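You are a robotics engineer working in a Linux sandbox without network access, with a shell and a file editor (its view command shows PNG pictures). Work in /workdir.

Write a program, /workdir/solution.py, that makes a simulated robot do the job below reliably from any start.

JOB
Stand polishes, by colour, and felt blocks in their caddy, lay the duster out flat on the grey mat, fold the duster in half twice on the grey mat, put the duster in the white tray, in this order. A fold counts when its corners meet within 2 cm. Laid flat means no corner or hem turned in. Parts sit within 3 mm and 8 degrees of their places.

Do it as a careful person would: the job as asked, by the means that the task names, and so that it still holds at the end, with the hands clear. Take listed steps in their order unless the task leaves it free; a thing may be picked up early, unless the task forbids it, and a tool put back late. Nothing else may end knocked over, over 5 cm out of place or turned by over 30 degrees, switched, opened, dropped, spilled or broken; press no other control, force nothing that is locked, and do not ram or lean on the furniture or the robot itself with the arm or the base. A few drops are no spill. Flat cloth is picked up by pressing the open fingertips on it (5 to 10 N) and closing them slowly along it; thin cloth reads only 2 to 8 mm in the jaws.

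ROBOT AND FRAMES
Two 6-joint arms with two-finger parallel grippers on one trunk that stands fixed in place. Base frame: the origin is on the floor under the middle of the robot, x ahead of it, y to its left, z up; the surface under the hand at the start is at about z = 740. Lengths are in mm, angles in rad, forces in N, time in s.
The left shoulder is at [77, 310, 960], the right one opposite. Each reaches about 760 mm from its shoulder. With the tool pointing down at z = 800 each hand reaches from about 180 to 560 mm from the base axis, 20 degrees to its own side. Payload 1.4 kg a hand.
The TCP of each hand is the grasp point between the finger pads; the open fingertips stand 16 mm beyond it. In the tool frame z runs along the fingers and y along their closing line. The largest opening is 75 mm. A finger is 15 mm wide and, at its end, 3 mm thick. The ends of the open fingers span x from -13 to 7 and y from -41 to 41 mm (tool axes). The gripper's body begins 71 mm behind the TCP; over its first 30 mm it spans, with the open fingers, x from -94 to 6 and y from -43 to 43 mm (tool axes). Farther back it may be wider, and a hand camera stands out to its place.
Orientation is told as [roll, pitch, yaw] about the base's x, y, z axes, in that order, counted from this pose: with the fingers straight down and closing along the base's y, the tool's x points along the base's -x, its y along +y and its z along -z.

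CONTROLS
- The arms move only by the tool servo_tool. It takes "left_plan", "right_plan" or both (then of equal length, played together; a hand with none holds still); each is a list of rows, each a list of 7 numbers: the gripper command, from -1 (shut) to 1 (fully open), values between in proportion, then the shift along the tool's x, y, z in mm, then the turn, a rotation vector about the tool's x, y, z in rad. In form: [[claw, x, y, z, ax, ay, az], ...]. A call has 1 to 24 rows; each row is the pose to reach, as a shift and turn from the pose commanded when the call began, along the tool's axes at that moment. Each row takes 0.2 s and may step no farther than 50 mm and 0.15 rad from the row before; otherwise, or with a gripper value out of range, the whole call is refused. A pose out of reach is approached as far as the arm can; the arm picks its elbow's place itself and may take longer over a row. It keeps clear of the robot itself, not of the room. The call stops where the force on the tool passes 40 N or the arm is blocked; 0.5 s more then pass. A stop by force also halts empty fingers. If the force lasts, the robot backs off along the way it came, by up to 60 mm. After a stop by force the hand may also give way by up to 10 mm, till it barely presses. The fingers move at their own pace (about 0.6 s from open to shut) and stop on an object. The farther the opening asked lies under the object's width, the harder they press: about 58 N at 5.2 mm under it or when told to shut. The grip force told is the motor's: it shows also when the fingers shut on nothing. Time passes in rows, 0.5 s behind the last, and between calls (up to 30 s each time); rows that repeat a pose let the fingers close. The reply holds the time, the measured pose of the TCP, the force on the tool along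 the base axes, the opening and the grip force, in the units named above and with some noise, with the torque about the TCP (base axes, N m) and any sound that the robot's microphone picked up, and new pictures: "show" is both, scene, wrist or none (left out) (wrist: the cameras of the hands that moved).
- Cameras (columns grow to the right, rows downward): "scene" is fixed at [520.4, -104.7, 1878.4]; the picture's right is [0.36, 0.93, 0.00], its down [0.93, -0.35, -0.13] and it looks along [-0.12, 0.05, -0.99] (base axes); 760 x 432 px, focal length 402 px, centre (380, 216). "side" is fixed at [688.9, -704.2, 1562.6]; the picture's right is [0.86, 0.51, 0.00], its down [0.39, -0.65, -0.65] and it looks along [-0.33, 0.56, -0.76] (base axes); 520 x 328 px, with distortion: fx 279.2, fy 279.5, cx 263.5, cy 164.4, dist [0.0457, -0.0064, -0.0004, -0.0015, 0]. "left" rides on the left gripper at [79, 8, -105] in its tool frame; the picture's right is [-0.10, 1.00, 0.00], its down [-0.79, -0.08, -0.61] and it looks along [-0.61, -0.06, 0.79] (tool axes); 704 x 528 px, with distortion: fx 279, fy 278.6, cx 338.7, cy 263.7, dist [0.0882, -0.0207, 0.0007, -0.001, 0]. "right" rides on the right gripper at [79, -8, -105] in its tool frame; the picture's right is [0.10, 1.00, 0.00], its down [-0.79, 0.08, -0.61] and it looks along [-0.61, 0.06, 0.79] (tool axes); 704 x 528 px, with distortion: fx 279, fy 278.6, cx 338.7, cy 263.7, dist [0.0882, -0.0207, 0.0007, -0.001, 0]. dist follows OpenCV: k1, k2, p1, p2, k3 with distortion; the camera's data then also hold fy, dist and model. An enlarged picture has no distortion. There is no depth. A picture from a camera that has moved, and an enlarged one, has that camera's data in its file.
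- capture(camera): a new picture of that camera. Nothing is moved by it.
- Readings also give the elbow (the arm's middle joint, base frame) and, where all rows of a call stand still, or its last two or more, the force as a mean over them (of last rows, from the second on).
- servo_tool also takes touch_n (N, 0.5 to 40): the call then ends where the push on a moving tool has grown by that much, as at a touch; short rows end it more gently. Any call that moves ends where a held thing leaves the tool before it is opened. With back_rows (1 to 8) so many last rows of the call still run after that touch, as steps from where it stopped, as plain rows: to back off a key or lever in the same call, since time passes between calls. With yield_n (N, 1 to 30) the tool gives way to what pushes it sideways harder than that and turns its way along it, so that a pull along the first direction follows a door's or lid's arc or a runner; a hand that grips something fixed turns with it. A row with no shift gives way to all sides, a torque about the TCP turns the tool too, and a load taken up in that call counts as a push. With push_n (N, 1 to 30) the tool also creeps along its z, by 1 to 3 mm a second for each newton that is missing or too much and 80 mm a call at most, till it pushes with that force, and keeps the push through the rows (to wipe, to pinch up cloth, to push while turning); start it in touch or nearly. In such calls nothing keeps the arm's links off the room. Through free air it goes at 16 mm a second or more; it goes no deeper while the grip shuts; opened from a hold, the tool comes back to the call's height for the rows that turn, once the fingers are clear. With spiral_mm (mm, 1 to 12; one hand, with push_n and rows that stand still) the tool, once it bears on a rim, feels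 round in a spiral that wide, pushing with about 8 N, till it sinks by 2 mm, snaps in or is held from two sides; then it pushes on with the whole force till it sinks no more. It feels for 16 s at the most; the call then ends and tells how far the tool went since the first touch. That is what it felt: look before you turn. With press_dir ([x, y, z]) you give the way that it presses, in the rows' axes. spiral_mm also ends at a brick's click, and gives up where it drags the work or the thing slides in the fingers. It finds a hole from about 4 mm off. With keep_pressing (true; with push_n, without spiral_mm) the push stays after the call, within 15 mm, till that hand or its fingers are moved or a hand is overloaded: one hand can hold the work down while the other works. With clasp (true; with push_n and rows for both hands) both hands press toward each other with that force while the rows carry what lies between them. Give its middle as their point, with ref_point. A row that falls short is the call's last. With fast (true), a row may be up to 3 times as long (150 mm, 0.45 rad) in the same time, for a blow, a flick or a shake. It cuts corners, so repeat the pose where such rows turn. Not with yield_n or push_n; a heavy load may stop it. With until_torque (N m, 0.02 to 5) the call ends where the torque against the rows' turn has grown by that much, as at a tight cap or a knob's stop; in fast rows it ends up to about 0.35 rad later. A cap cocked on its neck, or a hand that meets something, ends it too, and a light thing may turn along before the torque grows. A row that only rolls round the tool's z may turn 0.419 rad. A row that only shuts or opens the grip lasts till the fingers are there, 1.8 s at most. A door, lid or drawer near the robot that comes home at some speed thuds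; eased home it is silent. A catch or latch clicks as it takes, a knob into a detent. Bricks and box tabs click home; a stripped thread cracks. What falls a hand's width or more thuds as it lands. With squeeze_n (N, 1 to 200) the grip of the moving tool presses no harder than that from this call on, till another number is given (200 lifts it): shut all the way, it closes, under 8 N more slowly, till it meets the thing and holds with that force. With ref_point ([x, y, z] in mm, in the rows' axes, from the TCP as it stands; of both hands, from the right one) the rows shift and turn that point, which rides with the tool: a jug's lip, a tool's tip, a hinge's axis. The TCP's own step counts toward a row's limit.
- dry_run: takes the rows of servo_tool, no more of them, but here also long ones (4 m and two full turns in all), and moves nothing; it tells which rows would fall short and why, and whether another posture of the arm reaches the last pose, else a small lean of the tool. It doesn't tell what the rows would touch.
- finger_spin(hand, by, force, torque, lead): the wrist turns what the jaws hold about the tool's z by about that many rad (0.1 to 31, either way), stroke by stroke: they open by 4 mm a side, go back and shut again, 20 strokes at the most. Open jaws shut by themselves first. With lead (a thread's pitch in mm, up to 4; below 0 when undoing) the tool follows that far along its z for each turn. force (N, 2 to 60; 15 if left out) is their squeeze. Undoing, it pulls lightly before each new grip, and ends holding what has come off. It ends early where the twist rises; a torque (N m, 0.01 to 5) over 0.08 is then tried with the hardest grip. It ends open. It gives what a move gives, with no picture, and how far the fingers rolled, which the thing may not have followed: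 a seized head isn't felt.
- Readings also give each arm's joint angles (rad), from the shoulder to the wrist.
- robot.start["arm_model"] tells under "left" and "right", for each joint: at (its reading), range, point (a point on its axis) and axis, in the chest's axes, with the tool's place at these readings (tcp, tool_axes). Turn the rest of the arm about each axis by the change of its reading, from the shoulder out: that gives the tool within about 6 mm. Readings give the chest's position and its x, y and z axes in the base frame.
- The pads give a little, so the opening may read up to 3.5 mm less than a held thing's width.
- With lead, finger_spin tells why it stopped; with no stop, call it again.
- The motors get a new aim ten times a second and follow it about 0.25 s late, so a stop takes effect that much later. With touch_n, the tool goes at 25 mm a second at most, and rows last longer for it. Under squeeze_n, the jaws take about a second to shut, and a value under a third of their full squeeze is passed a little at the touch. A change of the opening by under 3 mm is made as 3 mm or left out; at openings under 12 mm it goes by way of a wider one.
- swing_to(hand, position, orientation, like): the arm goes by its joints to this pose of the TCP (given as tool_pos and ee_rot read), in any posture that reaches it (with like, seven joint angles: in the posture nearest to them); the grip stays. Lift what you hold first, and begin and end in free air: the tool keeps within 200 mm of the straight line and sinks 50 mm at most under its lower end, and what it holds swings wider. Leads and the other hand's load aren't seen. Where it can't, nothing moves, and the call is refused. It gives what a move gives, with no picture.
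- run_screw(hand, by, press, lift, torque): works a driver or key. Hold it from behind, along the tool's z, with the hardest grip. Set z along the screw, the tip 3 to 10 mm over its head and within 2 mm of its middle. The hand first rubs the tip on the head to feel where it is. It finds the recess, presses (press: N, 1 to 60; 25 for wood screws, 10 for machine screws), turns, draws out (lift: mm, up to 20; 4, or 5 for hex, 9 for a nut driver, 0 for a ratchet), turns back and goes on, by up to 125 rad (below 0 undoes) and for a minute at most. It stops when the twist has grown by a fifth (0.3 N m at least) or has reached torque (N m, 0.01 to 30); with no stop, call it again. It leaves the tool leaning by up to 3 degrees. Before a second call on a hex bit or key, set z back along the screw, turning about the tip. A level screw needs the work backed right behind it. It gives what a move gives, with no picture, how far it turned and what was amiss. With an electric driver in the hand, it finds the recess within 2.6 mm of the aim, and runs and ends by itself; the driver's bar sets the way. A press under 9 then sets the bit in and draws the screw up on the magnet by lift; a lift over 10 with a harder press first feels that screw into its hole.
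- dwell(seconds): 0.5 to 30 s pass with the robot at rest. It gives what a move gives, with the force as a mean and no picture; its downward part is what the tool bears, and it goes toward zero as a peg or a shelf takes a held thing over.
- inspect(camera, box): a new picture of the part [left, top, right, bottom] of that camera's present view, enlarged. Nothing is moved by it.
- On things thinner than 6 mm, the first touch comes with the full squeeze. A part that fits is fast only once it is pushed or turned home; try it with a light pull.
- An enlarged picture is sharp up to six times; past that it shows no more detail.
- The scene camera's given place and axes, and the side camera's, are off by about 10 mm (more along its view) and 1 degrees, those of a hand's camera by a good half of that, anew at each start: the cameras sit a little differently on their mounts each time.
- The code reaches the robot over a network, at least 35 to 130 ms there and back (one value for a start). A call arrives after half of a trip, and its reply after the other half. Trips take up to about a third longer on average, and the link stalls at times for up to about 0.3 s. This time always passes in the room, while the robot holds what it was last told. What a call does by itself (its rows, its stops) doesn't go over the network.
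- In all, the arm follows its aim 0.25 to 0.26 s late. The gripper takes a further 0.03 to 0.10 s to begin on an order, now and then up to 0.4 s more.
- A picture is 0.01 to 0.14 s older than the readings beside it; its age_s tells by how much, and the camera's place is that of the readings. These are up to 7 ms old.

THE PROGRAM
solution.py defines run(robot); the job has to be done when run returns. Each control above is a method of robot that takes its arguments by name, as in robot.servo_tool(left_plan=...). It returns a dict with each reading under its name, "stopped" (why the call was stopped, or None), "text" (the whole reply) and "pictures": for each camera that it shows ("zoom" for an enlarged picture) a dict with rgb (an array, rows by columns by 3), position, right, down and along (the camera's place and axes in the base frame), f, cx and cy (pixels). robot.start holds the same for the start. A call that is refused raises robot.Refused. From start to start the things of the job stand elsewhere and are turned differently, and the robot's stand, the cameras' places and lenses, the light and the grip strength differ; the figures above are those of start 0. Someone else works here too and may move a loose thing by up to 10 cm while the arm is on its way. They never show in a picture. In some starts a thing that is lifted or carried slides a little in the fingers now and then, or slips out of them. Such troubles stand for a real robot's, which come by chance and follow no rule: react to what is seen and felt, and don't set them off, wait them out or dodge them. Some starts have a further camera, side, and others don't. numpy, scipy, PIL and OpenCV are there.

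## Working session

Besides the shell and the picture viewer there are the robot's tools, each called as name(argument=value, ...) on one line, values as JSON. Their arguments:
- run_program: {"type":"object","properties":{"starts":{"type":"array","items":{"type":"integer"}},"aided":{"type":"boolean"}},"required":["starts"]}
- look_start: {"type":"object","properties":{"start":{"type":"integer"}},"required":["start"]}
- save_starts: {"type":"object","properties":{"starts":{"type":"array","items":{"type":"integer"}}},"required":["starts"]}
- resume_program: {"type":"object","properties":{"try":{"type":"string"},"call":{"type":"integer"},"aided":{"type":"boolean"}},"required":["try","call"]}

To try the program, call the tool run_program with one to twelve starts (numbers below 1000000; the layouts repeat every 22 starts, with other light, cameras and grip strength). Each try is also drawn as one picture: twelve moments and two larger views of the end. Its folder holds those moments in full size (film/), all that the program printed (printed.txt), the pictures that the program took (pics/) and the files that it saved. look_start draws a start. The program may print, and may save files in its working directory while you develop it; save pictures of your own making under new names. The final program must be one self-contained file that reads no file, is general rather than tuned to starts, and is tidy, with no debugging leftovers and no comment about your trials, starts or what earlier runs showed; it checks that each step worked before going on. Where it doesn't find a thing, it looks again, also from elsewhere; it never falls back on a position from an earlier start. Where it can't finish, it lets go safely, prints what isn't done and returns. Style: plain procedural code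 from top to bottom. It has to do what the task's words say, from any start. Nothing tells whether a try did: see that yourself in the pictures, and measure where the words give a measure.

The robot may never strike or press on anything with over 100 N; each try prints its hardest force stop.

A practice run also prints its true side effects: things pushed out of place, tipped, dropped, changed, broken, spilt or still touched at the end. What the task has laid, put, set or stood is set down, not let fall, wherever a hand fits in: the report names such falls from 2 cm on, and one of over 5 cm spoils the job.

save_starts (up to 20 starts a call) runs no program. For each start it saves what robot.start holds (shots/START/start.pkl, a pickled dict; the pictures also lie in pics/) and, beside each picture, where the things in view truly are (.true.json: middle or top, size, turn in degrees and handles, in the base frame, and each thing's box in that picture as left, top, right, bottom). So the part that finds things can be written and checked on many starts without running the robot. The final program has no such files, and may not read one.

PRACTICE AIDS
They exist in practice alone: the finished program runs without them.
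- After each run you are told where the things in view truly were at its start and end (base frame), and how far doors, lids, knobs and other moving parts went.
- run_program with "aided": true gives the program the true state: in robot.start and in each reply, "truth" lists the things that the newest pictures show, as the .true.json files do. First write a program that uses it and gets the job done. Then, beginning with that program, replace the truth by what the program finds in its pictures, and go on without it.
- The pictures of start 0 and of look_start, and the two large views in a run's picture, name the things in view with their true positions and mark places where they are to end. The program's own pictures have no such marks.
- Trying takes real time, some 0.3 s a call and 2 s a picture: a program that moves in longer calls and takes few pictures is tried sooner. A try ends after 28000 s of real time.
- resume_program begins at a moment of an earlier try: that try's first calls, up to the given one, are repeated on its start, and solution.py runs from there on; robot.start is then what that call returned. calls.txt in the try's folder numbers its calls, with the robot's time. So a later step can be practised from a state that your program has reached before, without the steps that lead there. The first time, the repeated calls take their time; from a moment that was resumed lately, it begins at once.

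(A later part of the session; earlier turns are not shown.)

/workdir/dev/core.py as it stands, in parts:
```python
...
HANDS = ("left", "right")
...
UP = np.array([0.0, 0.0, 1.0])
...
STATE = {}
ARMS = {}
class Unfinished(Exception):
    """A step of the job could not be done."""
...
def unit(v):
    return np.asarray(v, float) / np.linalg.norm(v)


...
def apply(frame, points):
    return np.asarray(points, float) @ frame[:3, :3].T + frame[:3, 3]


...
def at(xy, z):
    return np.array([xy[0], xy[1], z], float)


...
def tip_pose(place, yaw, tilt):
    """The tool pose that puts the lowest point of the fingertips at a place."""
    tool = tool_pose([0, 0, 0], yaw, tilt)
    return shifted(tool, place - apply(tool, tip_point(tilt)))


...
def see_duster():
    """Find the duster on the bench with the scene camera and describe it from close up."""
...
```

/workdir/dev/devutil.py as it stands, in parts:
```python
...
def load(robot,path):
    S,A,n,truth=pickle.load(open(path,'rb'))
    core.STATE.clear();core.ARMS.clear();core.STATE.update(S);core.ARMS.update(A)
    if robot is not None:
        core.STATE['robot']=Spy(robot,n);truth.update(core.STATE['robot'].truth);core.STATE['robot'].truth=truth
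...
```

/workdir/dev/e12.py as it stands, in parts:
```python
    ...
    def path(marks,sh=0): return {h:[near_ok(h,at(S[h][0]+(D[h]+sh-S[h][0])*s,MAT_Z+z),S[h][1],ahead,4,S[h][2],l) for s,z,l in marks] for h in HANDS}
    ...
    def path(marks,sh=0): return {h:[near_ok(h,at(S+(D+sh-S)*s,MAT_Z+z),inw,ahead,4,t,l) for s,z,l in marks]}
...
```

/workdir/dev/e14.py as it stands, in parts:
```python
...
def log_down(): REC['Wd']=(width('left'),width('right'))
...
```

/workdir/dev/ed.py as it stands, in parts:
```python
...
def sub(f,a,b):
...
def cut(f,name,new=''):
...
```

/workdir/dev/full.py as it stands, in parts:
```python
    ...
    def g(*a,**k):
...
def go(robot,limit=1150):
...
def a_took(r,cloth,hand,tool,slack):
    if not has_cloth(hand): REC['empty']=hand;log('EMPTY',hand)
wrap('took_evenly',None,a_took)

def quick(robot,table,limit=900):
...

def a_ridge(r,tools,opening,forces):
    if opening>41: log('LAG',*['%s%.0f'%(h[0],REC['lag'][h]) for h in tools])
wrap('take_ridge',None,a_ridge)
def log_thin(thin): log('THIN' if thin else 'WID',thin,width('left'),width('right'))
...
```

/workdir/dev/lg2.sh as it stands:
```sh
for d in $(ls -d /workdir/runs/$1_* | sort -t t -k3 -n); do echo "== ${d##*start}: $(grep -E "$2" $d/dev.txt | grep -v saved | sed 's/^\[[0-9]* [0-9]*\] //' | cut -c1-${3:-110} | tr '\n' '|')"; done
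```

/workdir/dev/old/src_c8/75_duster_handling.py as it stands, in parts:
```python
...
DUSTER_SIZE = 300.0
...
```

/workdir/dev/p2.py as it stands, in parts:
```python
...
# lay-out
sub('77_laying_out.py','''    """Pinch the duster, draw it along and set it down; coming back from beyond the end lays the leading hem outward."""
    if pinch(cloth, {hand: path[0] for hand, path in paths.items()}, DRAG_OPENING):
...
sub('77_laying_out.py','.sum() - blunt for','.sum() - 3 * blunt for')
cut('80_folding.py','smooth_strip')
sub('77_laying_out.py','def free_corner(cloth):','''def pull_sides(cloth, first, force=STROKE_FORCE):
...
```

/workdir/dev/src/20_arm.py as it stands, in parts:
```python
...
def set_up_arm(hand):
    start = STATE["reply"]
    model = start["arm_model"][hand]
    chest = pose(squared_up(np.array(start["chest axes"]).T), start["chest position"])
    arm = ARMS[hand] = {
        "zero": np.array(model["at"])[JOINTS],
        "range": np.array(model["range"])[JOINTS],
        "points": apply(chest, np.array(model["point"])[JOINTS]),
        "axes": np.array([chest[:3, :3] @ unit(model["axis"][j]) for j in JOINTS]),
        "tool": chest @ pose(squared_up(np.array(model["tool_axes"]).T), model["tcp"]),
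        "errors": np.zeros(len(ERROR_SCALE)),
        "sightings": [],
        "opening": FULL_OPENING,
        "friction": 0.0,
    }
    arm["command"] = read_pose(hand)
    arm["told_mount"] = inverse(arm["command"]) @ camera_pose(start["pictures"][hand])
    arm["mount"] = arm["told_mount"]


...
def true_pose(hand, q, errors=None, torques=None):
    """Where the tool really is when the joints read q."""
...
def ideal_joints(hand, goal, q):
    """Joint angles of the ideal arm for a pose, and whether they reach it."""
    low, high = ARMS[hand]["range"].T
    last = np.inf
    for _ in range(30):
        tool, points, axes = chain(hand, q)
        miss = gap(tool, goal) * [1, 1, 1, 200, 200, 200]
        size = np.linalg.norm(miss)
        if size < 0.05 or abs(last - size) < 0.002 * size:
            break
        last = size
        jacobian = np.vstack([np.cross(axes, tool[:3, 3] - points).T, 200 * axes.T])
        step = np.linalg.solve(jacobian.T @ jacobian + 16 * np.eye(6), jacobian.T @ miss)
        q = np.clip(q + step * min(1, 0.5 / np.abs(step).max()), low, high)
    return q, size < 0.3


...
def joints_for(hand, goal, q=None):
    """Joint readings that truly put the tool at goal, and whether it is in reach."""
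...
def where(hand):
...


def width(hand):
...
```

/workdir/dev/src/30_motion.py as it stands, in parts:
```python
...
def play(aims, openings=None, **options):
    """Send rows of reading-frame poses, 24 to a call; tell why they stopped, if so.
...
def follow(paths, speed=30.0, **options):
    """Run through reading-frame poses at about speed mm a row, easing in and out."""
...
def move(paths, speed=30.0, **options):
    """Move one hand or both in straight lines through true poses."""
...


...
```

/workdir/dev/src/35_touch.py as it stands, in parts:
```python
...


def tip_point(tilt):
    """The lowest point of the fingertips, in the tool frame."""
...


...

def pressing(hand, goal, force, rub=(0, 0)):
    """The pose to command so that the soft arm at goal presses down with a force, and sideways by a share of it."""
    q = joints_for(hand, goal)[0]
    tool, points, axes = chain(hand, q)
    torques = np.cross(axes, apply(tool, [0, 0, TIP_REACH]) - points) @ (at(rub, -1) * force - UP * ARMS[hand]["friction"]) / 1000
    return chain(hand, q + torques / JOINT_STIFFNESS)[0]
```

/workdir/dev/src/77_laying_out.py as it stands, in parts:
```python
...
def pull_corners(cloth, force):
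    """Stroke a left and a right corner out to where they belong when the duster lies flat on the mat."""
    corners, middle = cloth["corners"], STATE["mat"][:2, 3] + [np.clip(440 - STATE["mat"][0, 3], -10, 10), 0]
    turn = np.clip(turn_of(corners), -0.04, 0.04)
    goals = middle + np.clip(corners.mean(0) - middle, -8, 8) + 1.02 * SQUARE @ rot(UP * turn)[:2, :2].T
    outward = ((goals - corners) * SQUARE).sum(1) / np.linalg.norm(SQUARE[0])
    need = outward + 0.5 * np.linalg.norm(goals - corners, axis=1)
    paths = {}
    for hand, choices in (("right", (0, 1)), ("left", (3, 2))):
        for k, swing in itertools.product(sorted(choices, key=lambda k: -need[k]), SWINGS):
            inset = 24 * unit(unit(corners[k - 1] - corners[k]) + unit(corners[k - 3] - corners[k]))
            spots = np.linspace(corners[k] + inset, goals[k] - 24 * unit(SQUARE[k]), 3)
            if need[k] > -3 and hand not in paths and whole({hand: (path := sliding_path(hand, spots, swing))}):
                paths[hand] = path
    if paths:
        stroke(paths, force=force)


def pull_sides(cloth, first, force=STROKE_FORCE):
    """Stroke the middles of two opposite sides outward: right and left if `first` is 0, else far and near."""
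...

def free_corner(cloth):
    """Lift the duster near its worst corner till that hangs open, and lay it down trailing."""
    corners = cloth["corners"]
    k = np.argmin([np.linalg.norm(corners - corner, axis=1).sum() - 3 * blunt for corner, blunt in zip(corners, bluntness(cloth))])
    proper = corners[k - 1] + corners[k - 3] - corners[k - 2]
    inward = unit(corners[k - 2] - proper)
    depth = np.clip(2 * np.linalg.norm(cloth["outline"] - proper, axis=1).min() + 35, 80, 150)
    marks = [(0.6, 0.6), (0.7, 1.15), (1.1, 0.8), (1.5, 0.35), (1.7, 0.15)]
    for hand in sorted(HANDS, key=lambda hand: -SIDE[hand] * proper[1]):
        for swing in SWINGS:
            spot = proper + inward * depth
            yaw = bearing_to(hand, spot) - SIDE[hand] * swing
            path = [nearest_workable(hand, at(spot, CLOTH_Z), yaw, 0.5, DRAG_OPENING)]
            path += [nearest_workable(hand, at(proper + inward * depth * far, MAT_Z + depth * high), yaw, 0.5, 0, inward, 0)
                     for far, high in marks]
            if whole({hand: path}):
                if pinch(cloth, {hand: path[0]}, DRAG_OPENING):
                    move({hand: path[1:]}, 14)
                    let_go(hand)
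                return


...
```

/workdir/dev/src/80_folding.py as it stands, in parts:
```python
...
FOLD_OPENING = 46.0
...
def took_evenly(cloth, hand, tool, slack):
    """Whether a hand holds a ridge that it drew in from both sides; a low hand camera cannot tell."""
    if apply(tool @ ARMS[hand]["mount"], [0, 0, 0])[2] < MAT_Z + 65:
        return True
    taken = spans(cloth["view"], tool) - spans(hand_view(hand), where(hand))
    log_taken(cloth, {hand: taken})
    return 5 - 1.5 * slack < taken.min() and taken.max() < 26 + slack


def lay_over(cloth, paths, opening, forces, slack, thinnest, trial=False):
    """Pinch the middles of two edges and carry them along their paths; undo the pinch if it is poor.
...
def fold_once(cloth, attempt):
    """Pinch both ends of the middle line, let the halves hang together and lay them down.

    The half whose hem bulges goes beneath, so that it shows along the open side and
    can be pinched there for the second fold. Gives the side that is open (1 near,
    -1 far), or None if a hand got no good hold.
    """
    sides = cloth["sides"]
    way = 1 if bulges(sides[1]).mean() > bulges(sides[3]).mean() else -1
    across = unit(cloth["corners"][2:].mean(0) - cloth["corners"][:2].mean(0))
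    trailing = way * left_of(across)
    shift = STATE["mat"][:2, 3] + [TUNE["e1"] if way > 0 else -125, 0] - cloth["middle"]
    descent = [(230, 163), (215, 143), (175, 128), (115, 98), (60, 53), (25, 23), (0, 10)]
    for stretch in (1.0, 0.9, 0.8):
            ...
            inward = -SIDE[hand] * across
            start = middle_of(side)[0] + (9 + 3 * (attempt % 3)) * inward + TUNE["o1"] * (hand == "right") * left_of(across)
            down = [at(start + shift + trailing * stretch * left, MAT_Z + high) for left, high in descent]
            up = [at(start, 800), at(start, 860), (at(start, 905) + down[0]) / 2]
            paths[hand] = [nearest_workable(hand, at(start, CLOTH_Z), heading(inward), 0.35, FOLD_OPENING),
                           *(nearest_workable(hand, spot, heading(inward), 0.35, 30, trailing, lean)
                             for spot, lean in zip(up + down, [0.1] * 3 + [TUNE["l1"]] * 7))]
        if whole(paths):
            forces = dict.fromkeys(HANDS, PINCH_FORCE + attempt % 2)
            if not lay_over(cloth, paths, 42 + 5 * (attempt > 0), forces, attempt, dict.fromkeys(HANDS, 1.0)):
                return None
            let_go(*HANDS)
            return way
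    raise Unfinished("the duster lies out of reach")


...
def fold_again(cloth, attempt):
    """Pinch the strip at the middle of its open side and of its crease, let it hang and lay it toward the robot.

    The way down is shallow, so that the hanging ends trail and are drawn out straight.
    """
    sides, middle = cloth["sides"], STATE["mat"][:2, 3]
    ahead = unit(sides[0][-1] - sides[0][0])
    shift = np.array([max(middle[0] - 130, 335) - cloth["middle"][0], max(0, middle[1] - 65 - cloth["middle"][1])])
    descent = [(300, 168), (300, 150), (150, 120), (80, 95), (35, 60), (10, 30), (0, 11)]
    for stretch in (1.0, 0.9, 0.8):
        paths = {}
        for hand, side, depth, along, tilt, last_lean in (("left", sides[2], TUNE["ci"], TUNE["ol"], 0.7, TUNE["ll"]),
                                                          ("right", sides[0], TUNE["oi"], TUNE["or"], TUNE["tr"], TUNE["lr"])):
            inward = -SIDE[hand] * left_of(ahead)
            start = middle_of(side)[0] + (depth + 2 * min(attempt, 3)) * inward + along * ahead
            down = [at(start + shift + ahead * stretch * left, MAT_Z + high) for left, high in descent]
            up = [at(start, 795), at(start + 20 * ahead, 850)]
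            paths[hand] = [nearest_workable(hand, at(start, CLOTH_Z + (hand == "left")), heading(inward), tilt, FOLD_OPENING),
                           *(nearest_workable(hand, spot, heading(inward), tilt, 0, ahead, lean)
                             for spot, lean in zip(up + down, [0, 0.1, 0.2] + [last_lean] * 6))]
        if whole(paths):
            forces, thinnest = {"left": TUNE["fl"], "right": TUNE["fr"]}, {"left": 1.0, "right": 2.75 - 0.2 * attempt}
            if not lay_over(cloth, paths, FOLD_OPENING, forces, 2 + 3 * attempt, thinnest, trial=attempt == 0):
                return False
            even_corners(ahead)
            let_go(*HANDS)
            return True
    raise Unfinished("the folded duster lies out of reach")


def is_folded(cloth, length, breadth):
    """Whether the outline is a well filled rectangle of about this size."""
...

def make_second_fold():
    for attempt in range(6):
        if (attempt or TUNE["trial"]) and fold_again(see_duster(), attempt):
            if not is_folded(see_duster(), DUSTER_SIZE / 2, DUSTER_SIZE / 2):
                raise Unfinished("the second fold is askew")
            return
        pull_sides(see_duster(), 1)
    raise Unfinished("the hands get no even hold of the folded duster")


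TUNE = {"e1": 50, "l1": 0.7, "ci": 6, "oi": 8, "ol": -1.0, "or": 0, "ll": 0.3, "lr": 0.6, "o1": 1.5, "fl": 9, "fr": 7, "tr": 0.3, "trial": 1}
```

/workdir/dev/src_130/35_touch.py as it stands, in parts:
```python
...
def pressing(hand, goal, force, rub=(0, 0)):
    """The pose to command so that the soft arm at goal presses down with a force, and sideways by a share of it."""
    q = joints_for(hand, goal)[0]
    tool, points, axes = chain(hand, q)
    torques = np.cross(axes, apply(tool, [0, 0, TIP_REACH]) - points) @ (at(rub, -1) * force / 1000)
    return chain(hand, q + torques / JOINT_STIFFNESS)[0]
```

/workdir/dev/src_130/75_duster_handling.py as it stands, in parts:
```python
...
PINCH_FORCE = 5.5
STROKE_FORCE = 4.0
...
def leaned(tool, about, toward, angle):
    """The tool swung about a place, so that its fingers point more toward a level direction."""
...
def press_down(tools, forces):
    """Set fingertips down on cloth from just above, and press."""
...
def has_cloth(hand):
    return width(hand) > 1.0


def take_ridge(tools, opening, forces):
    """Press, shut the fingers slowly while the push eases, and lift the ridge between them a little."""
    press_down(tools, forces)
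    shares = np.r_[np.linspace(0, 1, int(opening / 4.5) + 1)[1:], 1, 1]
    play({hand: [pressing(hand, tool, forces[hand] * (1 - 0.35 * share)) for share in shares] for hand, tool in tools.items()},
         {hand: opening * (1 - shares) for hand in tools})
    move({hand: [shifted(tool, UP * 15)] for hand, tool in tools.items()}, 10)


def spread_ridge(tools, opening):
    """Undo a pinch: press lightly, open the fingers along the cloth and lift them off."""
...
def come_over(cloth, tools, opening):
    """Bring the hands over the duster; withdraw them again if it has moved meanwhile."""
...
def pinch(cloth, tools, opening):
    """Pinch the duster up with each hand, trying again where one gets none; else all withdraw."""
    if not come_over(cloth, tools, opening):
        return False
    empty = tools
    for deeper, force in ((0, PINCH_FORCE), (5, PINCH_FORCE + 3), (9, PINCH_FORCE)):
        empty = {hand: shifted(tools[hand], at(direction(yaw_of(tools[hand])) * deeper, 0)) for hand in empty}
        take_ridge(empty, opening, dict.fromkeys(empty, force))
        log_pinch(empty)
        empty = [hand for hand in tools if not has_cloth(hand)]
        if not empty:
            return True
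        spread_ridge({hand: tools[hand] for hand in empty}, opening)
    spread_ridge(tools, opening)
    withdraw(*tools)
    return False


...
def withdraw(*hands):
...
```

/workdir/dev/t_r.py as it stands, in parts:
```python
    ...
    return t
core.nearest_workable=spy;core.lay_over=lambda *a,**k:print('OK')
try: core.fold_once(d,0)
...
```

```bash
cd /workdir/dev; cat > t_ik.py <<'E'
import sys;sys.path.insert(0,'.')
from full import *
load(None,'../runs/134_start281/staged.pkl');g=np.random.default_rng(0)
for lo,hi in ((.42,.6),(.6,2.2)):
  bad=0
  for k in range(150):
    q=np.array([g.uniform(-.3,.8),g.uniform(1.0,1.45) if hi<1 else g.uniform(.2,1.1),g.uniform(lo,hi),g.uniform(.2,1.1),g.uniform(1.2,1.9),g.uniform(-1,1)]);T=true_pose('right',q)
    p,ok=joints_for('right',T);bad+=(not ok) or abs(p-q).max()>.05
  print(lo,hi,bad)
E
python3 t_ik.py; cat > p3.py <<'E'
from ed import *
sub('20_arm.py','''    low, high = ARMS[hand]["range"].T
    last = np.inf
''','''    low, high = ARMS[hand]["range"].T.copy()
    low[2], last = min(q[2], 0.25), np.inf
''')
sub('20_arm.py','''    """Joint angles of the ideal arm for a pose, and whether they reach it."""''','''    """Joint angles of the ideal arm for a pose, and whether they reach it; the search keeps the elbow bent."""''')
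sub('20_arm.py','        "friction": 0.0,\n','')
sub('35_touch.py','(at(rub, -1) * force - UP * ARMS[hand]["friction"]) / 1000','at(rub, -1) * force / 1000')
sub('75_duster_handling.py','return width(hand) > 1.0','return 1.0 < width(hand) < 18')
sub('75_duster_handling.py','''def take_ridge(tools, opening, forces):
    """Press, shut the fingers slowly while the push eases, and lift the ridge between them a little."""
    press_down(tools, forces)
''','''def levelled(hand, tool, leeway):
    """The tool rolled against the slant that the pressing hand shows beyond a leeway, so that both fingertips bear."""
    slant = where(hand)[2, 1] - tool[2, 1]
    log_slant(hand, slant)
    excess = np.clip(slant - np.clip(slant, -leeway, leeway), -0.07, 0.07)
    return leaned(tool, apply(tool, tip_point(1)), unit(tool[:2, 1]), -excess)


def take_ridge(tools, opening, forces, attempt):
    """Press, shut the fingers slowly while the push eases, and lift the ridge between them a little."""
    press_down(tools, forces)
    aims = {hand: levelled(hand, tool, 0 if attempt else 0.025) for hand, tool in tools.items()}
    follow({hand: [pressing(hand, aim, forces[hand])] for hand, aim in aims.items()}, 8)
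''')
sub('75_duster_handling.py','''    play({hand: [pressing(hand, tool, forces[hand] * (1 - 0.35 * share)) for share in shares] for hand, tool in tools.items()},''','''    play({hand: [pressing(hand, aim, forces[hand] * (1 - 0.35 * share)) for share in shares] for hand, aim in aims.items()},''')
sub('75_duster_handling.py','for deeper, force in ((0, PINCH_FORCE), (5, PINCH_FORCE + 3), (9, PINCH_FORCE)):','for attempt, (deeper, force) in enumerate([(0, PINCH_FORCE), (5, PINCH_FORCE + 3), (9, PINCH_FORCE)]):')
sub('75_duster_handling.py','dict.fromkeys(empty, force))','dict.fromkeys(empty, force), attempt)')
sub('77_laying_out.py','[np.clip(440 - STATE["mat"][0, 3], -10, 10), 0]','[np.clip(440 - STATE["mat"][0, 3], -10, 10), STATE.get("aside", 0)]')
sub('77_laying_out.py','def free_corner(cloth):','''def make_room():
    """Draw the duster a little to the right, and keep it there, so that the left hand clears the caddy."""
    STATE["aside"] = max(STATE.get("aside", 0) - 11, -22)
    for _ in range(2):
        pull_corners(see_duster(), STROKE_FORCE + 2)


def free_corner(cloth):''')
cut('80_folding.py','lay_over','''def lay_over(cloth, paths, opening, forces, attempt, slack, thinnest=1.0):
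    """Pinch the middles of two edges and carry them along their paths; undo the pinch if it is poor.

    `thinnest` is the least opening at which the right hand holds every layer.
    """
    tools = {hand: path[0] for hand, path in paths.items()}
    if not come_over(cloth, tools, opening):
        return False
    take_ridge(tools, opening, forces, attempt)
    log_thin([])
    if width("right") < thinnest or not all(took_evenly(cloth, hand, tool, slack) for hand, tool in tools.items()):
        spread_ridge(tools, 68)
        withdraw(*tools)
        return False
    move({hand: path[1:] for hand, path in paths.items()}, 16)
    log_down()
    return True''')
sub('80_folding.py','''    if apply(tool @''','''    if not has_cloth(hand):
        return False
    if apply(tool @''')
sub('80_folding.py','''PINCH_FORCE + attempt % 2)
            if not lay_over(cloth, paths, 42 + 5 * (attempt > 0), forces, attempt, dict.fromkeys(HANDS, 1.0)):''','''PINCH_FORCE + 1.5 * (attempt % 3))
            if not lay_over(cloth, paths, 42 + 5 * min(attempt, 2), forces, attempt, 2 * attempt):''')
sub('80_folding.py','''            return way
    raise Unfinished("the duster lies out of reach")''','''            return way
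    make_room()
    return None''')
sub('80_folding.py','-1 far), or None if a hand got no good hold.','-1 far), or None if a hand had no room or got no good hold.')
sub('80_folding.py','''            forces, thinnest = {"left": TUNE["fl"], "right": TUNE["fr"]}, {"left": 1.0, "right": 2.75 - 0.2 * attempt}
            if not lay_over(cloth, paths, FOLD_OPENING, forces, 2 + 3 * attempt, thinnest, trial=attempt == 0):
''','''            forces = {"left": TUNE["fl"], "right": TUNE["fr"] + min(attempt, 2)}
            if not lay_over(cloth, paths, FOLD_OPENING, forces, attempt, 5 + 3 * attempt, 2.55 - 0.15 * attempt):
''')
cut('80_folding.py','make_second_fold','''def make_second_fold():
    """Smooth the strip toward both ends and fold it in half; a poor pinch is undone and tried again."""
    for attempt in range(6):
        pull_sides(see_duster(), 1)
        if fold_again(see_duster(), attempt):
            if not is_folded(see_duster(), DUSTER_SIZE / 2, DUSTER_SIZE / 2):
                raise Unfinished("the second fold is askew")
            return
    raise Unfinished("the hands get no even hold of the folded duster")''')
sub('80_folding.py','2 * min(attempt, 3)','2 * min(attempt, 2)')
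sub('80_folding.py','"ci": 6, "oi": 8, "ol": -1.0','"ci": 8, "oi": 10, "ol": -2.5')
sub('80_folding.py',', "trial": 1}','}')
sub('80_folding.py','''((\"left\", sides[2], TUNE["ci"], TUNE["ol"], 0.7, TUNE["ll"]),
                                                          ("right", sides[0], TUNE["oi"], TUNE["or"], TUNE["tr"], TUNE["lr"])):''','''((\"left\", sides[2], TUNE["ci"], TUNE["ol"], 0.7, TUNE["ll"]),
                                                          ("right", sides[0], TUNE["oi"], TUNE["or"], TUNE["tr"], TUNE["lr"])):''')
s=open('full.py').read()
s=s.replace("def a_ridge(r,tools,opening,forces):\n    if opening>41: log('LAG',*['%s%.0f'%(h[0],REC['lag'][h]) for h in tools])","def a_ridge(r,tools,opening,forces,n):\n    log('SLANT',REC.pop('slant',''),'w',*[width(h) for h in tools])")
s+="core.log_slant=lambda h,x:REC.__setitem__('slant',REC.get('slant','')+'%s%.0f '%(h[0],x*1000))\ncore.log_thin=nop\nwrap('make_room',lambda:log('ROOM'))\n"
open('full.py','w').write(s)
E
python3 p3.py; python3 mk.py; python3 t_ik.py; python3 t_r.py 2>&1 | sed -n 4,9p; cat build.py
```

```text
0.42 0.6 78
0.6 2.2 1
2289 lines; dup set() unused [] undefined set()
0.42 0.6 0
0.6 2.2 0
True [0.565 1.426 0.472 0.534 1.807 0.514] [-36.708 -11.161 -44.198  -0.031   0.097  -0.061]
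True [0.565 1.419 0.487 0.521 1.797 0.521] [-36.84  -11.419 -44.427  -0.032   0.098  -0.061]
True [0.563 1.408 0.513 0.499 1.784 0.53 ] [-37.031 -11.743 -44.702  -0.034   0.099  -0.062]
True [0.56  1.391 0.552 0.468 1.765 0.542] [-37.298 -12.155 -45.048  -0.036   0.101  -0.062]
True [0.554 1.367 0.608 0.424 1.738 0.557] [-37.665 -12.69  -45.51   -0.039   0.104  -0.063]
[468.88   67.574] [[300.88  -45.426]
import glob
src=''.join(open(f).read() for f in sorted(glob.glob('/workdir/dev/src/*.py')))
open('/workdir/dev/core.py','w').write(src.rstrip()+'\n')
```

```bash
cd /workdir/dev; cat > ../solution.py <<'E'
import sys; sys.path.insert(0,'/workdir/dev')
from full import *
@guarded
def run(robot):
    go(robot,1250)
E
python3 - <<'E'
from full import *
load(None,'../runs/134_start233/laid.pkl');h='right';t=tip_pose(np.array([460,-30,743.]),1.57,.35)
core.where=lambda hand:leaned(t,apply(t,tip_point(1)),unit(t[:2,1]),-.039)
print(core.where(h)[2,1],core.levelled(h,t,0)[2,1],core.levelled(h,t,.025)[2,1],core.pressing(h,t,5)[:3,3],REC['slant'])
E
grep -n "take_ridge\|friction\"" src/*.py | cut -c1-140
```

```text
-0.038990114251841096 0.03898023601893574 0.013989657891093191 [453.9 -33.4 740.6] r-39 r-39 
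src/75_duster_handling.py:60:def take_ridge(tools, opening, forces, attempt):
src/75_duster_handling.py:94:        take_ridge(empty, opening, dict.fromkeys(empty, force), attempt)
src/80_folding.py:35:    take_ridge(tools, opening, forces, attempt)
```

run_program(starts=[231,233,240,281,238,287,288,296,298,300,307,291], aided=true)

```text
start 231: the program ran to its end; ended at 770 s after 445 calls; force stops 0; side effects: none; picture: runs/136_start231/film.png
truly, at the start (base frame, mm): polish caddy middle [552.0, 415.0, 757.0], turned 69.0 degrees; coarse polish middle [384.0, 261.0, 786.0], turned 53.0 degrees; medium polish middle [501.0, 232.0, 786.0], turned 94.0 degrees; fine polish middle [396.0, 328.0, 786.0], turned -80.0 degrees; felt block middle [312.0, 366.0, 772.0], turned 100.0 degrees; felt block middle [329.0, 229.0, 772.0], turned 177.0 degrees; duster middle [390.0, -365.0, 740.0], its own corners [[238.0, -207.0, 728.0], [237.0, -509.0, 727.0], [537.0, -516.0, 741.0], [538.0, -214.0, 744.0]], 100% lying open; grey mat top [475.0, -30.0, 742.0], turned -90.0 degrees; white tray top [663.0, -352.0, 744.0], turned -90.0 degrees
truly, at the end (base frame, mm): polish caddy middle [552.0, 415.0, 757.0], turned 69.0 degrees; coarse polish middle [520.0, 330.0, 794.0], turned 123.0 degrees; medium polish middle [538.0, 379.0, 794.0], turned 119.0 degrees; fine polish middle [556.0, 428.0, 794.0], turned -25.0 degrees; felt block middle [574.0, 470.0, 780.0], turned 69.0 degrees; felt block middle [588.0, 507.0, 780.0], turned 69.0 degrees; duster middle [665.0, -367.0, 750.0], its own corners [[752.0, -309.0, 745.0], [736.0, -301.0, 750.0], [737.0, -300.0, 748.0], [739.0, -302.0, 747.0]], 27% lying open; grey mat top [475.0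, -30.0, 742.0], turned -90.0 degrees; white tray top [663.0, -352.0, 744.0], turned -90.0 degrees
Done: the caddy is stocked and the duster lies in the tray, folded twice.

start 233: the program ran to its end; ended at 666 s after 387 calls; force stops 0; side effects: none; picture: runs/136_start233/film.png
truly, at the start (base frame, mm): polish caddy middle [567.0, 471.0, 757.0], turned -22.0 degrees; coarse polish middle [391.0, 424.0, 786.0], turned -89.0 degrees; medium polish middle [312.0, 363.0, 786.0], turned 55.0 degrees; fine polish middle [367.0, 517.0, 786.0], turned 176.0 degrees; felt block middle [309.0, 620.0, 772.0], turned -163.0 degrees; felt block middle [398.0, 362.0, 772.0], turned -94.0 degrees; duster middle [399.0, -208.0, 741.0], its own corners [[242.0, -52.0, 737.0], [244.0, -354.0, 738.0], [547.0, -358.0, 741.0], [545.0, -56.0, 746.0]], 100% lying open; grey mat top [475.0, 120.0, 742.0], turned -90.0 degrees; white tray top [679.0, -205.0, 744.0], turned -79.0 degrees
truly, at the end (base frame, mm): polish caddy middle [565.0, 471.0, 757.0], turned -23.0 degrees; coarse polish middle [481.0, 507.0, 794.0], turned -127.0 degrees; medium polish middle [529.0, 486.0, 794.0], turned 18.0 degrees; fine polish middle [577.0, 466.0, 794.0], turned 138.0 degrees; felt block middle [656.0, 434.0, 780.0], turned 157.0 degrees; felt block middle [620.0, 449.0, 780.0], turned 157.0 degrees; duster middle [676.0, -204.0, 750.0], its own corners [[733.0, -122.0, 745.0], [724.0, -119.0, 750.0], [724.0, -116.0, 748.0], [729.0, -119.0, 746.0]], 27% lying open; grey mat top [475.0, 120.0, 742.0], turned -90.0 degrees; white tray top [679.0, -205.0, 744.0], turned -79.0 degrees
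Done: the caddy is stocked and the duster lies in the tray, folded twice.

start 240: the program ran to its end; ended at 602 s after 365 calls; force stops 0; side effects: none; picture: runs/136_start240/film.png
truly, at the start (base frame, mm): polish caddy middle [510.0, 441.0, 757.0], turned 81.0 degrees; coarse polish middle [333.0, 326.0, 786.0], turned -57.0 degrees; medium polish middle [416.0, 314.0, 786.0], turned -75.0 degrees; fine polish middle [377.0, 472.0, 786.0], turned -98.0 degrees; felt block middle [301.0, 494.0, 772.0], turned 177.0 degrees; felt block middle [365.0, 392.0, 772.0], turned -94.0 degrees; duster middle [405.0, -280.0, 750.0], its own corners [[315.0, -150.0, 741.0], [282.0, -356.0, 741.0], [477.0, -402.0, 741.0], [502.0, -167.0, 741.0]], 52% lying open; grey mat top [475.0, 70.0, 742.0], turned -90.0 degrees; white tray top [665.0, -265.0, 744.0], turned -79.0 degrees
truly, at the end (base frame, mm): polish caddy middle [510.0, 440.0, 757.0], turned 81.0 degrees; coarse polish middle [496.0, 350.0, 794.0], turned 55.0 degrees; medium polish middle [503.0, 402.0, 794.0], turned -69.0 degrees; fine polish middle [512.0, 453.0, 794.0], turned -62.0 degrees; felt block middle [520.0, 498.0, 780.0], turned -99.0 degrees; felt block middle [526.0, 536.0, 780.0], turned -99.0 degrees; duster middle [418.0, 40.0, 749.0], its own corners [[469.0, -79.0, 745.0], [463.0, -70.0, 746.0], [531.0, 106.0, 743.0], [443.0, 78.0, 743.0]], 35% lying open; grey mat top [475.0, 70.0, 742.0], turned -90.0 degrees; white tray top [665.0, -265.0, 744.0], turned -79.0 degrees
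Stopped: the second fold is askew. Not done: fold it in half again; put it in the tray.

start 281: the program ran to its end; ended at 735 s after 442 calls; force stops 0; side effects: none; picture: runs/136_start281/film.png
truly, at the start (base frame, mm): polish caddy middle [547.0, 505.0, 757.0], turned -78.0 degrees; coarse polish middle [371.0, 515.0, 786.0], turned 88.0 degrees; medium polish middle [374.0, 378.0, 786.0], turned -178.0 degrees; fine polish middle [378.0, 587.0, 786.0], turned -29.0 degrees; felt block middle [310.0, 519.0, 772.0], turned -108.0 degrees; felt block middle [445.0, 428.0, 772.0], turned -136.0 degrees; duster middle [393.0, -177.0, 740.0], its own corners [[241.0, -16.0, 735.0], [237.0, -318.0, 727.0], [537.0, -331.0, 741.0], [543.0, -30.0, 742.0]], 100% lying open; grey mat top [475.0, 170.0, 742.0], turned -90.0 degrees; white tray top [660.0, -178.0, 744.0], turned -83.0 degrees
truly, at the end (base frame, mm): polish caddy middle [546.0, 504.0, 757.0], turned -78.0 degrees; coarse polish middle [527.0, 593.0, 794.0], turned 144.0 degrees; medium polish middle [538.0, 543.0, 794.0], turned -171.0 degrees; fine polish middle [548.0, 491.0, 794.0], turned 13.0 degrees; felt block middle [559.0, 447.0, 780.0], turned -78.0 degrees; felt block middle [567.0, 408.0, 780.0], turned -78.0 degrees; duster middle [624.0, 87.0, 746.0], its own corners [[696.0, 163.0, 741.0], [688.0, 166.0, 745.0], [690.0, 170.0, 742.0], [674.0, 165.0, 744.0]], 28% lying open; grey mat top [475.0, 170.0, 742.0], turned -90.0 degrees; white tray top [660.0, -178.0, 744.0], turned -83.0 degrees
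Stopped: the folded duster lies out of reach. Not done: put it in the tray.

start 238: the program ran to its end; ended at 651 s after 365 calls; force stops 1, the hardest at 52 N; side effects: none; picture: runs/136_start238/film.png
truly, at the start (base frame, mm): polish caddy middle [598.0, 387.0, 757.0], turned -85.0 degrees; coarse polish middle [466.0, 411.0, 786.0], turned -77.0 degrees; medium polish middle [405.0, 300.0, 786.0], turned 83.0 degrees; fine polish middle [352.0, 486.0, 786.0], turned -5.0 degrees; felt block middle [362.0, 367.0, 772.0], turned 119.0 degrees; felt block middle [344.0, 255.0, 772.0], turned -66.0 degrees; duster middle [389.0, -354.0, 740.0], its own corners [[240.0, -191.0, 733.0], [240.0, -492.0, 715.0], [530.0, -511.0, 741.0], [542.0, -209.0, 742.0]], 100% lying open; grey mat top [475.0, 20.0, 742.0], turned -90.0 degrees; white tray top [656.0, -315.0, 744.0], turned -89.0 degrees
truly, at the end (base frame, mm): polish caddy middle [597.0, 387.0, 757.0], turned -86.0 degrees; coarse polish middle [591.0, 478.0, 794.0], turned -134.0 degrees; medium polish middle [594.0, 426.0, 794.0], turned 97.0 degrees; fine polish middle [597.0, 374.0, 794.0], turned 29.0 degrees; felt block middle [604.0, 289.0, 780.0], turned 94.0 degrees; felt block middle [600.0, 329.0, 780.0], turned -86.0 degrees; duster middle [439.0, -35.0, 745.0], its own corners [[268.0, -60.0, 744.0], [558.0, -142.0, 744.0], [563.0, -142.0, 743.0], [276.0, -58.0, 741.0]], 52% lying open; grey mat top [475.0, 20.0, 742.0], turned -90.0 degrees; white tray top [656.0, -315.0, 744.0], turned -89.0 degrees
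Stopped: the folded duster could not be turned on the mat. Not done: lay the duster out and fold it in half; fold it in half again; put it in the tray.

start 287: the program ran to its end; ended at 728 s after 426 calls; force stops 1, the hardest at 40 N; side effects: none; picture: runs/136_start287/film.png
truly, at the start (base frame, mm): polish caddy middle [568.0, 323.0, 757.0], turned -109.0 degrees; coarse polish middle [425.0, 316.0, 786.0], turned 13.0 degrees; medium polish middle [385.0, 208.0, 786.0], turned 0.0 degrees; fine polish middle [366.0, 272.0, 786.0], turned -140.0 degrees; felt block middle [437.0, 439.0, 772.0], turned -112.0 degrees; felt block middle [294.0, 265.0, 772.0], turned 75.0 degrees; duster middle [391.0, -354.0, 740.0], its own corners [[244.0, -189.0, 735.0], [239.0, -490.0, 716.0], [530.0, -512.0, 741.0], [546.0, -211.0, 745.0]], 100% lying open; grey mat top [475.0, -30.0, 742.0], turned -90.0 degrees; white tray top [661.0, -379.0, 744.0], turned -86.0 degrees
truly, at the end (base frame, mm): polish caddy middle [567.0, 323.0, 757.0], turned -109.0 degrees; coarse polish middle [597.0, 409.0, 794.0], turned 54.0 degrees; medium polish middle [579.0, 360.0, 794.0], turned 40.0 degrees; fine polish middle [563.0, 310.0, 794.0], turned -70.0 degrees; felt block middle [535.0, 230.0, 780.0], turned -109.0 degrees; felt block middle [548.0, 268.0, 780.0], turned 71.0 degrees; duster middle [661.0, -388.0, 749.0], its own corners [[720.0, -310.0, 745.0], [713.0, -302.0, 749.0], [712.0, -296.0, 747.0], [706.0, -299.0, 745.0]], 28% lying open; grey mat top [475.0, -30.0, 742.0], turned -90.0 degrees; white tray top [661.0, -379.0, 744.0], turned -86.0 degrees
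Done: the caddy is stocked and the duster lies in the tray, folded twice.

start 288: the program ran to its end; ended at 763 s after 443 calls; force stops 0; side effects: none; picture: runs/136_start288/film.png
truly, at the start (base frame, mm): polish caddy middle [528.0, 469.0, 757.0], turned -79.0 degrees; coarse polish middle [329.0, 467.0, 786.0], turned -139.0 degrees; medium polish middle [348.0, 402.0, 786.0], turned 11.0 degrees; fine polish middle [424.0, 612.0, 786.0], turned 8.0 degrees; felt block middle [352.0, 632.0, 772.0], turned 163.0 degrees; felt block middle [259.0, 403.0, 772.0], turned 5.0 degrees; duster middle [345.0, -204.0, 741.0], its own corners [[193.0, -43.0, 736.0], [187.0, -345.0, 730.0], [488.0, -359.0, 741.0], [496.0, -57.0, 746.0]], 100% lying open; grey mat top [425.0, 120.0, 742.0], turned -90.0 degrees; white tray top [633.0, -188.0, 744.0], turned -73.0 degrees
truly, at the end (base frame, mm): polish caddy middle [527.0, 469.0, 757.0], turned -80.0 degrees; coarse polish middle [511.0, 558.0, 794.0], turned -100.0 degrees; medium polish middle [520.0, 507.0, 794.0], turned 66.0 degrees; fine polish middle [529.0, 456.0, 794.0], turned 63.0 degrees; felt block middle [537.0, 410.0, 780.0], turned 100.0 degrees; felt block middle [543.0, 372.0, 780.0], turned -79.0 degrees; duster middle [628.0, -177.0, 750.0], its own corners [[686.0, -89.0, 745.0], [675.0, -95.0, 750.0], [676.0, -87.0, 748.0], [670.0, -89.0, 746.0]], 27% lying open; grey mat top [425.0, 120.0, 742.0], turned -90.0 degrees; white tray top [633.0, -188.0, 744.0], turned -73.0 degrees
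Done: the caddy is stocked and the duster lies in the tray, folded twice.

start 296: the program ran to its end; ended at 658 s after 388 calls; force stops 0; side effects: none; picture: runs/136_start296/film.png
truly, at the start (base frame, mm): polish caddy middle [523.0, 510.0, 757.0], turned 108.0 degrees; coarse polish middle [406.0, 521.0, 786.0], turned -124.0 degrees; medium polish middle [302.0, 413.0, 786.0], turned 31.0 degrees; fine polish middle [270.0, 577.0, 786.0], turned -176.0 degrees; felt block middle [363.0, 642.0, 772.0], turned 42.0 degrees; felt block middle [380.0, 422.0, 772.0], turned -103.0 degrees; duster middle [345.0, -246.0, 741.0], its own corners [[189.0, -90.0, 735.0], [191.0, -389.0, 735.0], [493.0, -395.0, 741.0], [492.0, -95.0, 742.0]], 100% lying open; grey mat top [425.0, 170.0, 742.0], turned -90.0 degrees; white tray top [604.0, -192.0, 744.0], turned -94.0 degrees; tray middle [604.0, -192.0, 752.0], turned -94.0 degrees
truly, at the end (base frame, mm): polish caddy middle [522.0, 510.0, 757.0], turned 108.0 degrees; coarse polish middle [551.0, 423.0, 794.0], turned 140.0 degrees; medium polish middle [534.0, 472.0, 794.0], turned -11.0 degrees; fine polish middle [519.0, 522.0, 794.0], turned -144.0 degrees; felt block middle [505.0, 566.0, 780.0], turned 108.0 degrees; felt block middle [492.0, 603.0, 780.0], turned -72.0 degrees; duster middle [602.0, -184.0, 750.0], its own corners [[672.0, -114.0, 745.0], [683.0, -134.0, 749.0], [684.0, -122.0, 747.0], [671.0, -115.0, 747.0]], 26% lying open; grey mat top [425.0, 170.0, 742.0], turned -90.0 degrees; white tray top [604.0, -192.0, 744.0], turned -94.0 degrees
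Done: the caddy is stocked and the duster lies in the tray, folded twice.

start 298: the program ran to its end; ended at 788 s after 444 calls; force stops 0; side effects: none; picture: runs/136_start298/film.png
truly, at the start (base frame, mm): polish caddy middle [548.0, 407.0, 757.0], turned -71.0 degrees; coarse polish middle [391.0, 434.0, 786.0], turned -1.0 degrees; medium polish middle [425.0, 336.0, 786.0], turned -2.0 degrees; fine polish middle [349.0, 525.0, 786.0], turned 107.0 degrees; felt block middle [331.0, 448.0, 772.0], turned -45.0 degrees; felt block middle [317.0, 318.0, 772.0], turned -69.0 degrees; duster middle [405.0, -294.0, 741.0], its own corners [[261.0, -125.0, 741.0], [238.0, -426.0, 735.0], [540.0, -456.0, 741.0], [563.0, -155.0, 742.0]], 100% lying open; grey mat top [475.0, 70.0, 742.0], turned -90.0 degrees; white tray top [688.0, -273.0, 744.0], turned -81.0 degrees
truly, at the end (base frame, mm): polish caddy middle [547.0, 407.0, 757.0], turned -71.0 degrees; coarse polish middle [518.0, 494.0, 794.0], turned 65.0 degrees; medium polish middle [534.0, 445.0, 794.0], turned 16.0 degrees; fine polish middle [551.0, 395.0, 794.0], turned 5.0 degrees; felt block middle [566.0, 351.0, 780.0], turned 109.0 degrees; felt block middle [579.0, 315.0, 780.0], turned -71.0 degrees; duster middle [692.0, -273.0, 749.0], its own corners [[748.0, -190.0, 745.0], [759.0, -195.0, 747.0], [751.0, -187.0, 746.0], [736.0, -189.0, 747.0]], 27% lying open; grey mat top [475.0, 70.0, 742.0], turned -90.0 degrees; white tray top [688.0, -273.0, 744.0], turned -81.0 degrees
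Done: the caddy is stocked and the duster lies in the tray, folded twice.

start 300: the program ran to its end; ended at 673 s after 406 calls; force stops 1, the hardest at 40 N; side effects: none; picture: runs/136_start300/film.png
truly, at the start (base frame, mm): polish caddy middle [530.0, 410.0, 757.0], turned -67.0 degrees; coarse polish middle [292.0, 392.0, 786.0], turned 133.0 degrees; medium polish middle [372.0, 267.0, 786.0], turned -91.0 degrees; fine polish middle [409.0, 440.0, 786.0], turned 66.0 degrees; felt block middle [311.0, 461.0, 772.0], turned -90.0 degrees; felt block middle [391.0, 322.0, 772.0], turned 77.0 degrees; duster middle [358.0, -376.0, 741.0], its own corners [[195.0, -225.0, 741.0], [207.0, -527.0, 741.0], [511.0, -521.0, 741.0], [499.0, -219.0, 742.0]], 100% lying open; grey mat top [425.0, 20.0, 742.0], turned -90.0 degrees; white tray top [633.0, -304.0, 744.0], turned -93.0 degrees
truly, at the end (base frame, mm): polish caddy middle [529.0, 410.0, 757.0], turned -68.0 degrees; coarse polish middle [493.0, 495.0, 794.0], turned 156.0 degrees; medium polish middle [514.0, 447.0, 794.0], turned -69.0 degrees; fine polish middle [533.0, 397.0, 794.0], turned -18.0 degrees; felt block middle [565.0, 319.0, 780.0], turned -67.0 degrees; felt block middle [552.0, 355.0, 780.0], turned 112.0 degrees; duster middle [626.0, -302.0, 749.0], its own corners [[701.0, -234.0, 745.0], [701.0, -234.0, 750.0], [696.0, -224.0, 748.0], [687.0, -225.0, 747.0]], 26% lying open; grey mat top [425.0, 20.0, 742.0], turned -90.0 degrees; white tray top [633.0, -304.0, 744.0], turned -93.0 degrees
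Done: the caddy is stocked and the duster lies in the tray, folded twice.

start 307: the program ran to its end; ended at 744 s after 430 calls; force stops 0; side effects: none; picture: runs/136_start307/film.png
truly, at the start (base frame, mm): polish caddy middle [594.0, 418.0, 757.0], turned -104.0 degrees; coarse polish middle [464.0, 419.0, 786.0], turned 169.0 degrees; medium polish middle [420.0, 329.0, 786.0], turned 76.0 degrees; fine polish middle [451.0, 487.0, 786.0], turned 2.0 degrees; felt block middle [331.0, 392.0, 772.0], turned 52.0 degrees; felt block middle [325.0, 323.0, 772.0], turned 74.0 degrees; duster middle [389.0, -311.0, 741.0], its own corners [[238.0, -152.0, 730.0], [238.0, -452.0, 721.0], [534.0, -463.0, 741.0], [536.0, -165.0, 753.0]], 100% lying open; grey mat top [475.0, 70.0, 742.0], turned -90.0 degrees; white tray top [662.0, -274.0, 744.0], turned -72.0 degrees
truly, at the end (base frame, mm): polish caddy middle [593.0, 418.0, 757.0], turned -105.0 degrees; coarse polish middle [617.0, 506.0, 794.0], turned -145.0 degrees; medium polish middle [603.0, 456.0, 794.0], turned 92.0 degrees; fine polish middle [589.0, 406.0, 794.0], turned 33.0 degrees; felt block middle [569.0, 323.0, 780.0], turned 75.0 degrees; felt block middle [579.0, 361.0, 780.0], turned 75.0 degrees; duster middle [657.0, -269.0, 748.0], its own corners [[707.0, -170.0, 745.0], [700.0, -187.0, 749.0], [683.0, -176.0, 748.0], [702.0, -172.0, 748.0]], 28% lying open; grey mat top [475.0, 70.0, 742.0], turned -90.0 degrees; white tray top [662.0, -274.0, 744.0], turned -72.0 degrees
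Done: the caddy is stocked and the duster lies in the tray, folded twice.

start 291: the program ran to its end; ended at 931 s after 543 calls; force stops 0; side effects: none; picture: runs/136_start291/film.png
truly, at the start (base frame, mm): polish caddy middle [496.0, 501.0, 757.0], turned -97.0 degrees; coarse polish middle [398.0, 559.0, 786.0], turned 70.0 degrees; medium polish middle [373.0, 433.0, 786.0], turned 101.0 degrees; fine polish middle [336.0, 500.0, 786.0], turned -142.0 degrees; felt block middle [281.0, 608.0, 772.0], turned -58.0 degrees; felt block middle [265.0, 412.0, 772.0], turned -84.0 degrees; duster middle [357.0, -162.0, 741.0], its own corners [[203.0, -3.0, 741.0], [199.0, -304.0, 741.0], [503.0, -314.0, 741.0], [506.0, -14.0, 744.0]], 100% lying open; grey mat top [425.0, 170.0, 742.0], turned -90.0 degrees; white tray top [615.0, -155.0, 744.0], turned -88.0 degrees; tray middle [615.0, -155.0, 752.0], turned -88.0 degrees
truly, at the end (base frame, mm): polish caddy middle [495.0, 501.0, 757.0], turned -98.0 degrees; coarse polish middle [507.0, 591.0, 794.0], turned 77.0 degrees; medium polish middle [501.0, 540.0, 794.0], turned -143.0 degrees; fine polish middle [494.0, 488.0, 794.0], turned -88.0 degrees; felt block middle [488.0, 443.0, 780.0], turned -98.0 degrees; felt block middle [482.0, 404.0, 780.0], turned -98.0 degrees; duster middle [611.0, -149.0, 748.0], its own corners [[684.0, -72.0, 748.0], [680.0, -81.0, 751.0], [672.0, -66.0, 750.0], [671.0, -67.0, 748.0]], 27% lying open; grey mat top [425.0, 170.0, 742.0], turned -90.0 degrees; white tray top [615.0, -155.0, 744.0], turned -88.0 degrees
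Done: the caddy is stocked and the duster lies in the tray, folded twice.
```

```bash
cd /workdir/dev; sh lg2.sh 136 "LAY|TB0|SLANT|ROOM| S |F2|TR |EXC|HARN|force on" 62 | sed 's/SLANT//g'
```

```text
== 231:  l2 r7  w 2.4 0.0| r3  w 2.0| l-3  w 2.4|LAY ldpp 0.981| r1 l-4  w 2.4 2.4|TB0 [[-2, -5], [-1, 1]]| l-6 r7  w 2.0 3.1|S [20, 9] TN -16,-16 3,-7 -5,-11 =23 W (2.0, 3.1)|S [5, 5] TN -3,-11 2,-7 -2,-10 =11|F2 -3,-10 2,-6 -2,-9 =10|TR -7,-13 2,2 1,3 =18 box [[-100, -89], [62, 74]] tray [0, 0]|
== 233:  l6 r5  w 2.0 2.0| l-8  w 2.6|LAY ldp 0.982| r2 l-2  w 2.6 2.6|TB0 [[-1, -4], [-3, 1]]| l2 r-1  w 2.0 4.9|S [9, 7] TF -6,1 4,2 -2,-4 =10 W (2.0, 4.6)|F2 -6,0 4,1 -2,-4 =10|TR -4,-3 4,4 1,5 =11 box [[-82, -76], [75, 87]] tray [0, 0]|
== 238:  l1 r7  w 2.3 0.0| r11  w 2.3| l-4  w 1.9|call 252 servo_tool stopped: in row 18 (right hand): the force|LAY ldppp 0.979| r13 l-1  w 2.1 2.5|
== 240:  l0 r10  w 2.0 2.0| l-11  w 2.0|LAY ldppp 0.951| r-8 l-5  w 2.0 2.7|TB0 [[-3, -8], [-5, -1]]| l-4 r-9  w 1.7 7.8|S [1, 1] TN 18,-158 87,26 11,-149 =196 W (1.7, 8.2)|F2 20,-158 89,24 14,-149 =195|
== 281:  l6 r6  w 2.2 2.4| l3  w 2.2|LAY ldppp 0.978| r0 l-0  w 2.4 2.2|TB0 [[-3, -5], [-4, 0]]| l-16 r7  w 2.0 2.9|S [37, 20] TN -31,-39 6,-18 -3,-16 =50 W (2.0, 2.9)|S [7, 5] TN -4,-20 2,-17 -2,-13 =21|F2 -3,-21 2,-17 -2,-14 =22|
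== 287:  l4 r4  w 1.9 2.5| l-4  w 1.9|LAY ldpp 0.985| r7 l-1  w 2.7 2.1|TB0 [[-2, -6], [-3, -1]]| l5 r9  w 1.9 5.2|S [9, 4] TF -6,5 5,-9 -3,-11 =18 W (1.9, 5.1)|F2 -6,5 5,-10 -2,-11 =19|call 391 servo_tool stopped: in row 2 (right hand): the force |TR -12,-13 3,-6 -3,-7 =18 box [[-96, -87], [76, 90]] tray [0, |
== 288:  l1 r4  w 2.5 2.2| l-6  w 2.5|LAY ldppp 0.963| r3 l-6  w 2.2 2.5|TB0 [[-3, -8], [-5, 3]]| l3 r-2  w 2.2 3.0|S [26, 18] TN -27,-27 -1,-8 -7,-5 =38 W (2.0, 3.0)|S [3, 3] TN -2,-12 0,-7 -5,-4 =12|F2 -4,-12 0,-7 -6,-4 =13|TR -5,-15 0,-6 -7,-3 =16 box [[-76, -79], [82, 81]] tray [0, 0|
== 291:  l-1 r4  w 0.0 2.4| l-2  w 0.3| l-6  w 2.5| l-4  w 2.0|LAY ldpp 0.977| r5 l-2  w 2.5 2.7|TB0 [[1, -5], [-2, 2]]| l-2 r-1  w 2.3 2.9|S [12, 7] TN -10,-8 2,-2 -6,-5 =13 W (2.3, 2.7)|S [9, 8] TN -4,-9 4,-1 0,-6 =11|S [10, 8] TN -6,-9 4,-2 0,-6 =12|F2 -5,-10 5,-2 1,-6 =13|TR -5,-13 1,-1 -14,-9 =17 box [[-77, -80], [83, 79]] tray [0, |
== 296:  l-1  w 2.4|LAY lp 0.980| r6 l2  w 2.7 2.4|TB0 [[-2, -5], [-3, 1]]| l-5 r5  w 2.2 3.0|S [8, 18] BF 2,0 -6,-17 -6,-11 =19 W (2.2, 3.0)|S [2, 3] BF 2,1 -1,-16 -1,-13 =17|F2 2,1 -1,-16 -1,-13 =17|TR 1,-1 -6,-13 -18,-13 =23 box [[-71, -77], [84, 74]] tray [0,|
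== 298:  l-3 r14  w 2.6 0.0| r6  w 1.8| l-5  w 1.6|LAY ldpp 0.984| r4 l-1  w 2.1 2.6|TB0 [[1, -14], [0, -1]]| l-7 r1  w 2.3 4.7|S [12, 12] TF -3,-10 2,-16 -10,-27 =28 W (2.3, 4.4)|S [7, 9] TF -2,-9 2,-15 -5,-25 =25|F2 -2,-9 2,-15 -5,-25 =25|TR -3,-12 0,-15 -10,-22 =24 box [[-80, -84], [77, 75]] tray [0|
== 300:  l1  w 2.6|LAY lp 0.975| r2 l2  w 2.7 2.7|TB0 [[-2, -3], [-3, 0]]| l1 r0  w 2.4 3.2|S [20, 5] TN -14,-16 5,-10 -2,-12 =21 W (2.4, 3.1)|S [6, 5] TF -7,-13 3,-10 -3,-15 =15|F2 -7,-13 3,-11 -3,-15 =15|call 389 servo_tool stopped: in row 13 (right hand): the force|TR -8,-14 1,-9 -8,-14 =17 box [[-76, -80], [81, 84]] tray [0, |
== 307:  l0 r6  w 2.9 2.2| l-4  w 2.5|LAY ldppp 0.948| r-1 l-3  w 2.2 2.5|TB0 [[-6, -8], [-4, 0]]| l-2 r-3  w 2.5 3.2|S [3, 2] TN -4,-1 2,17 -10,1 =20 W (2.5, 3.2)|F2 -4,-1 3,17 -9,1 =20|TR 0,-5 2,19 -14,7 =25 box [[-77, -77], [84, 89]] tray [0, 0]|
```

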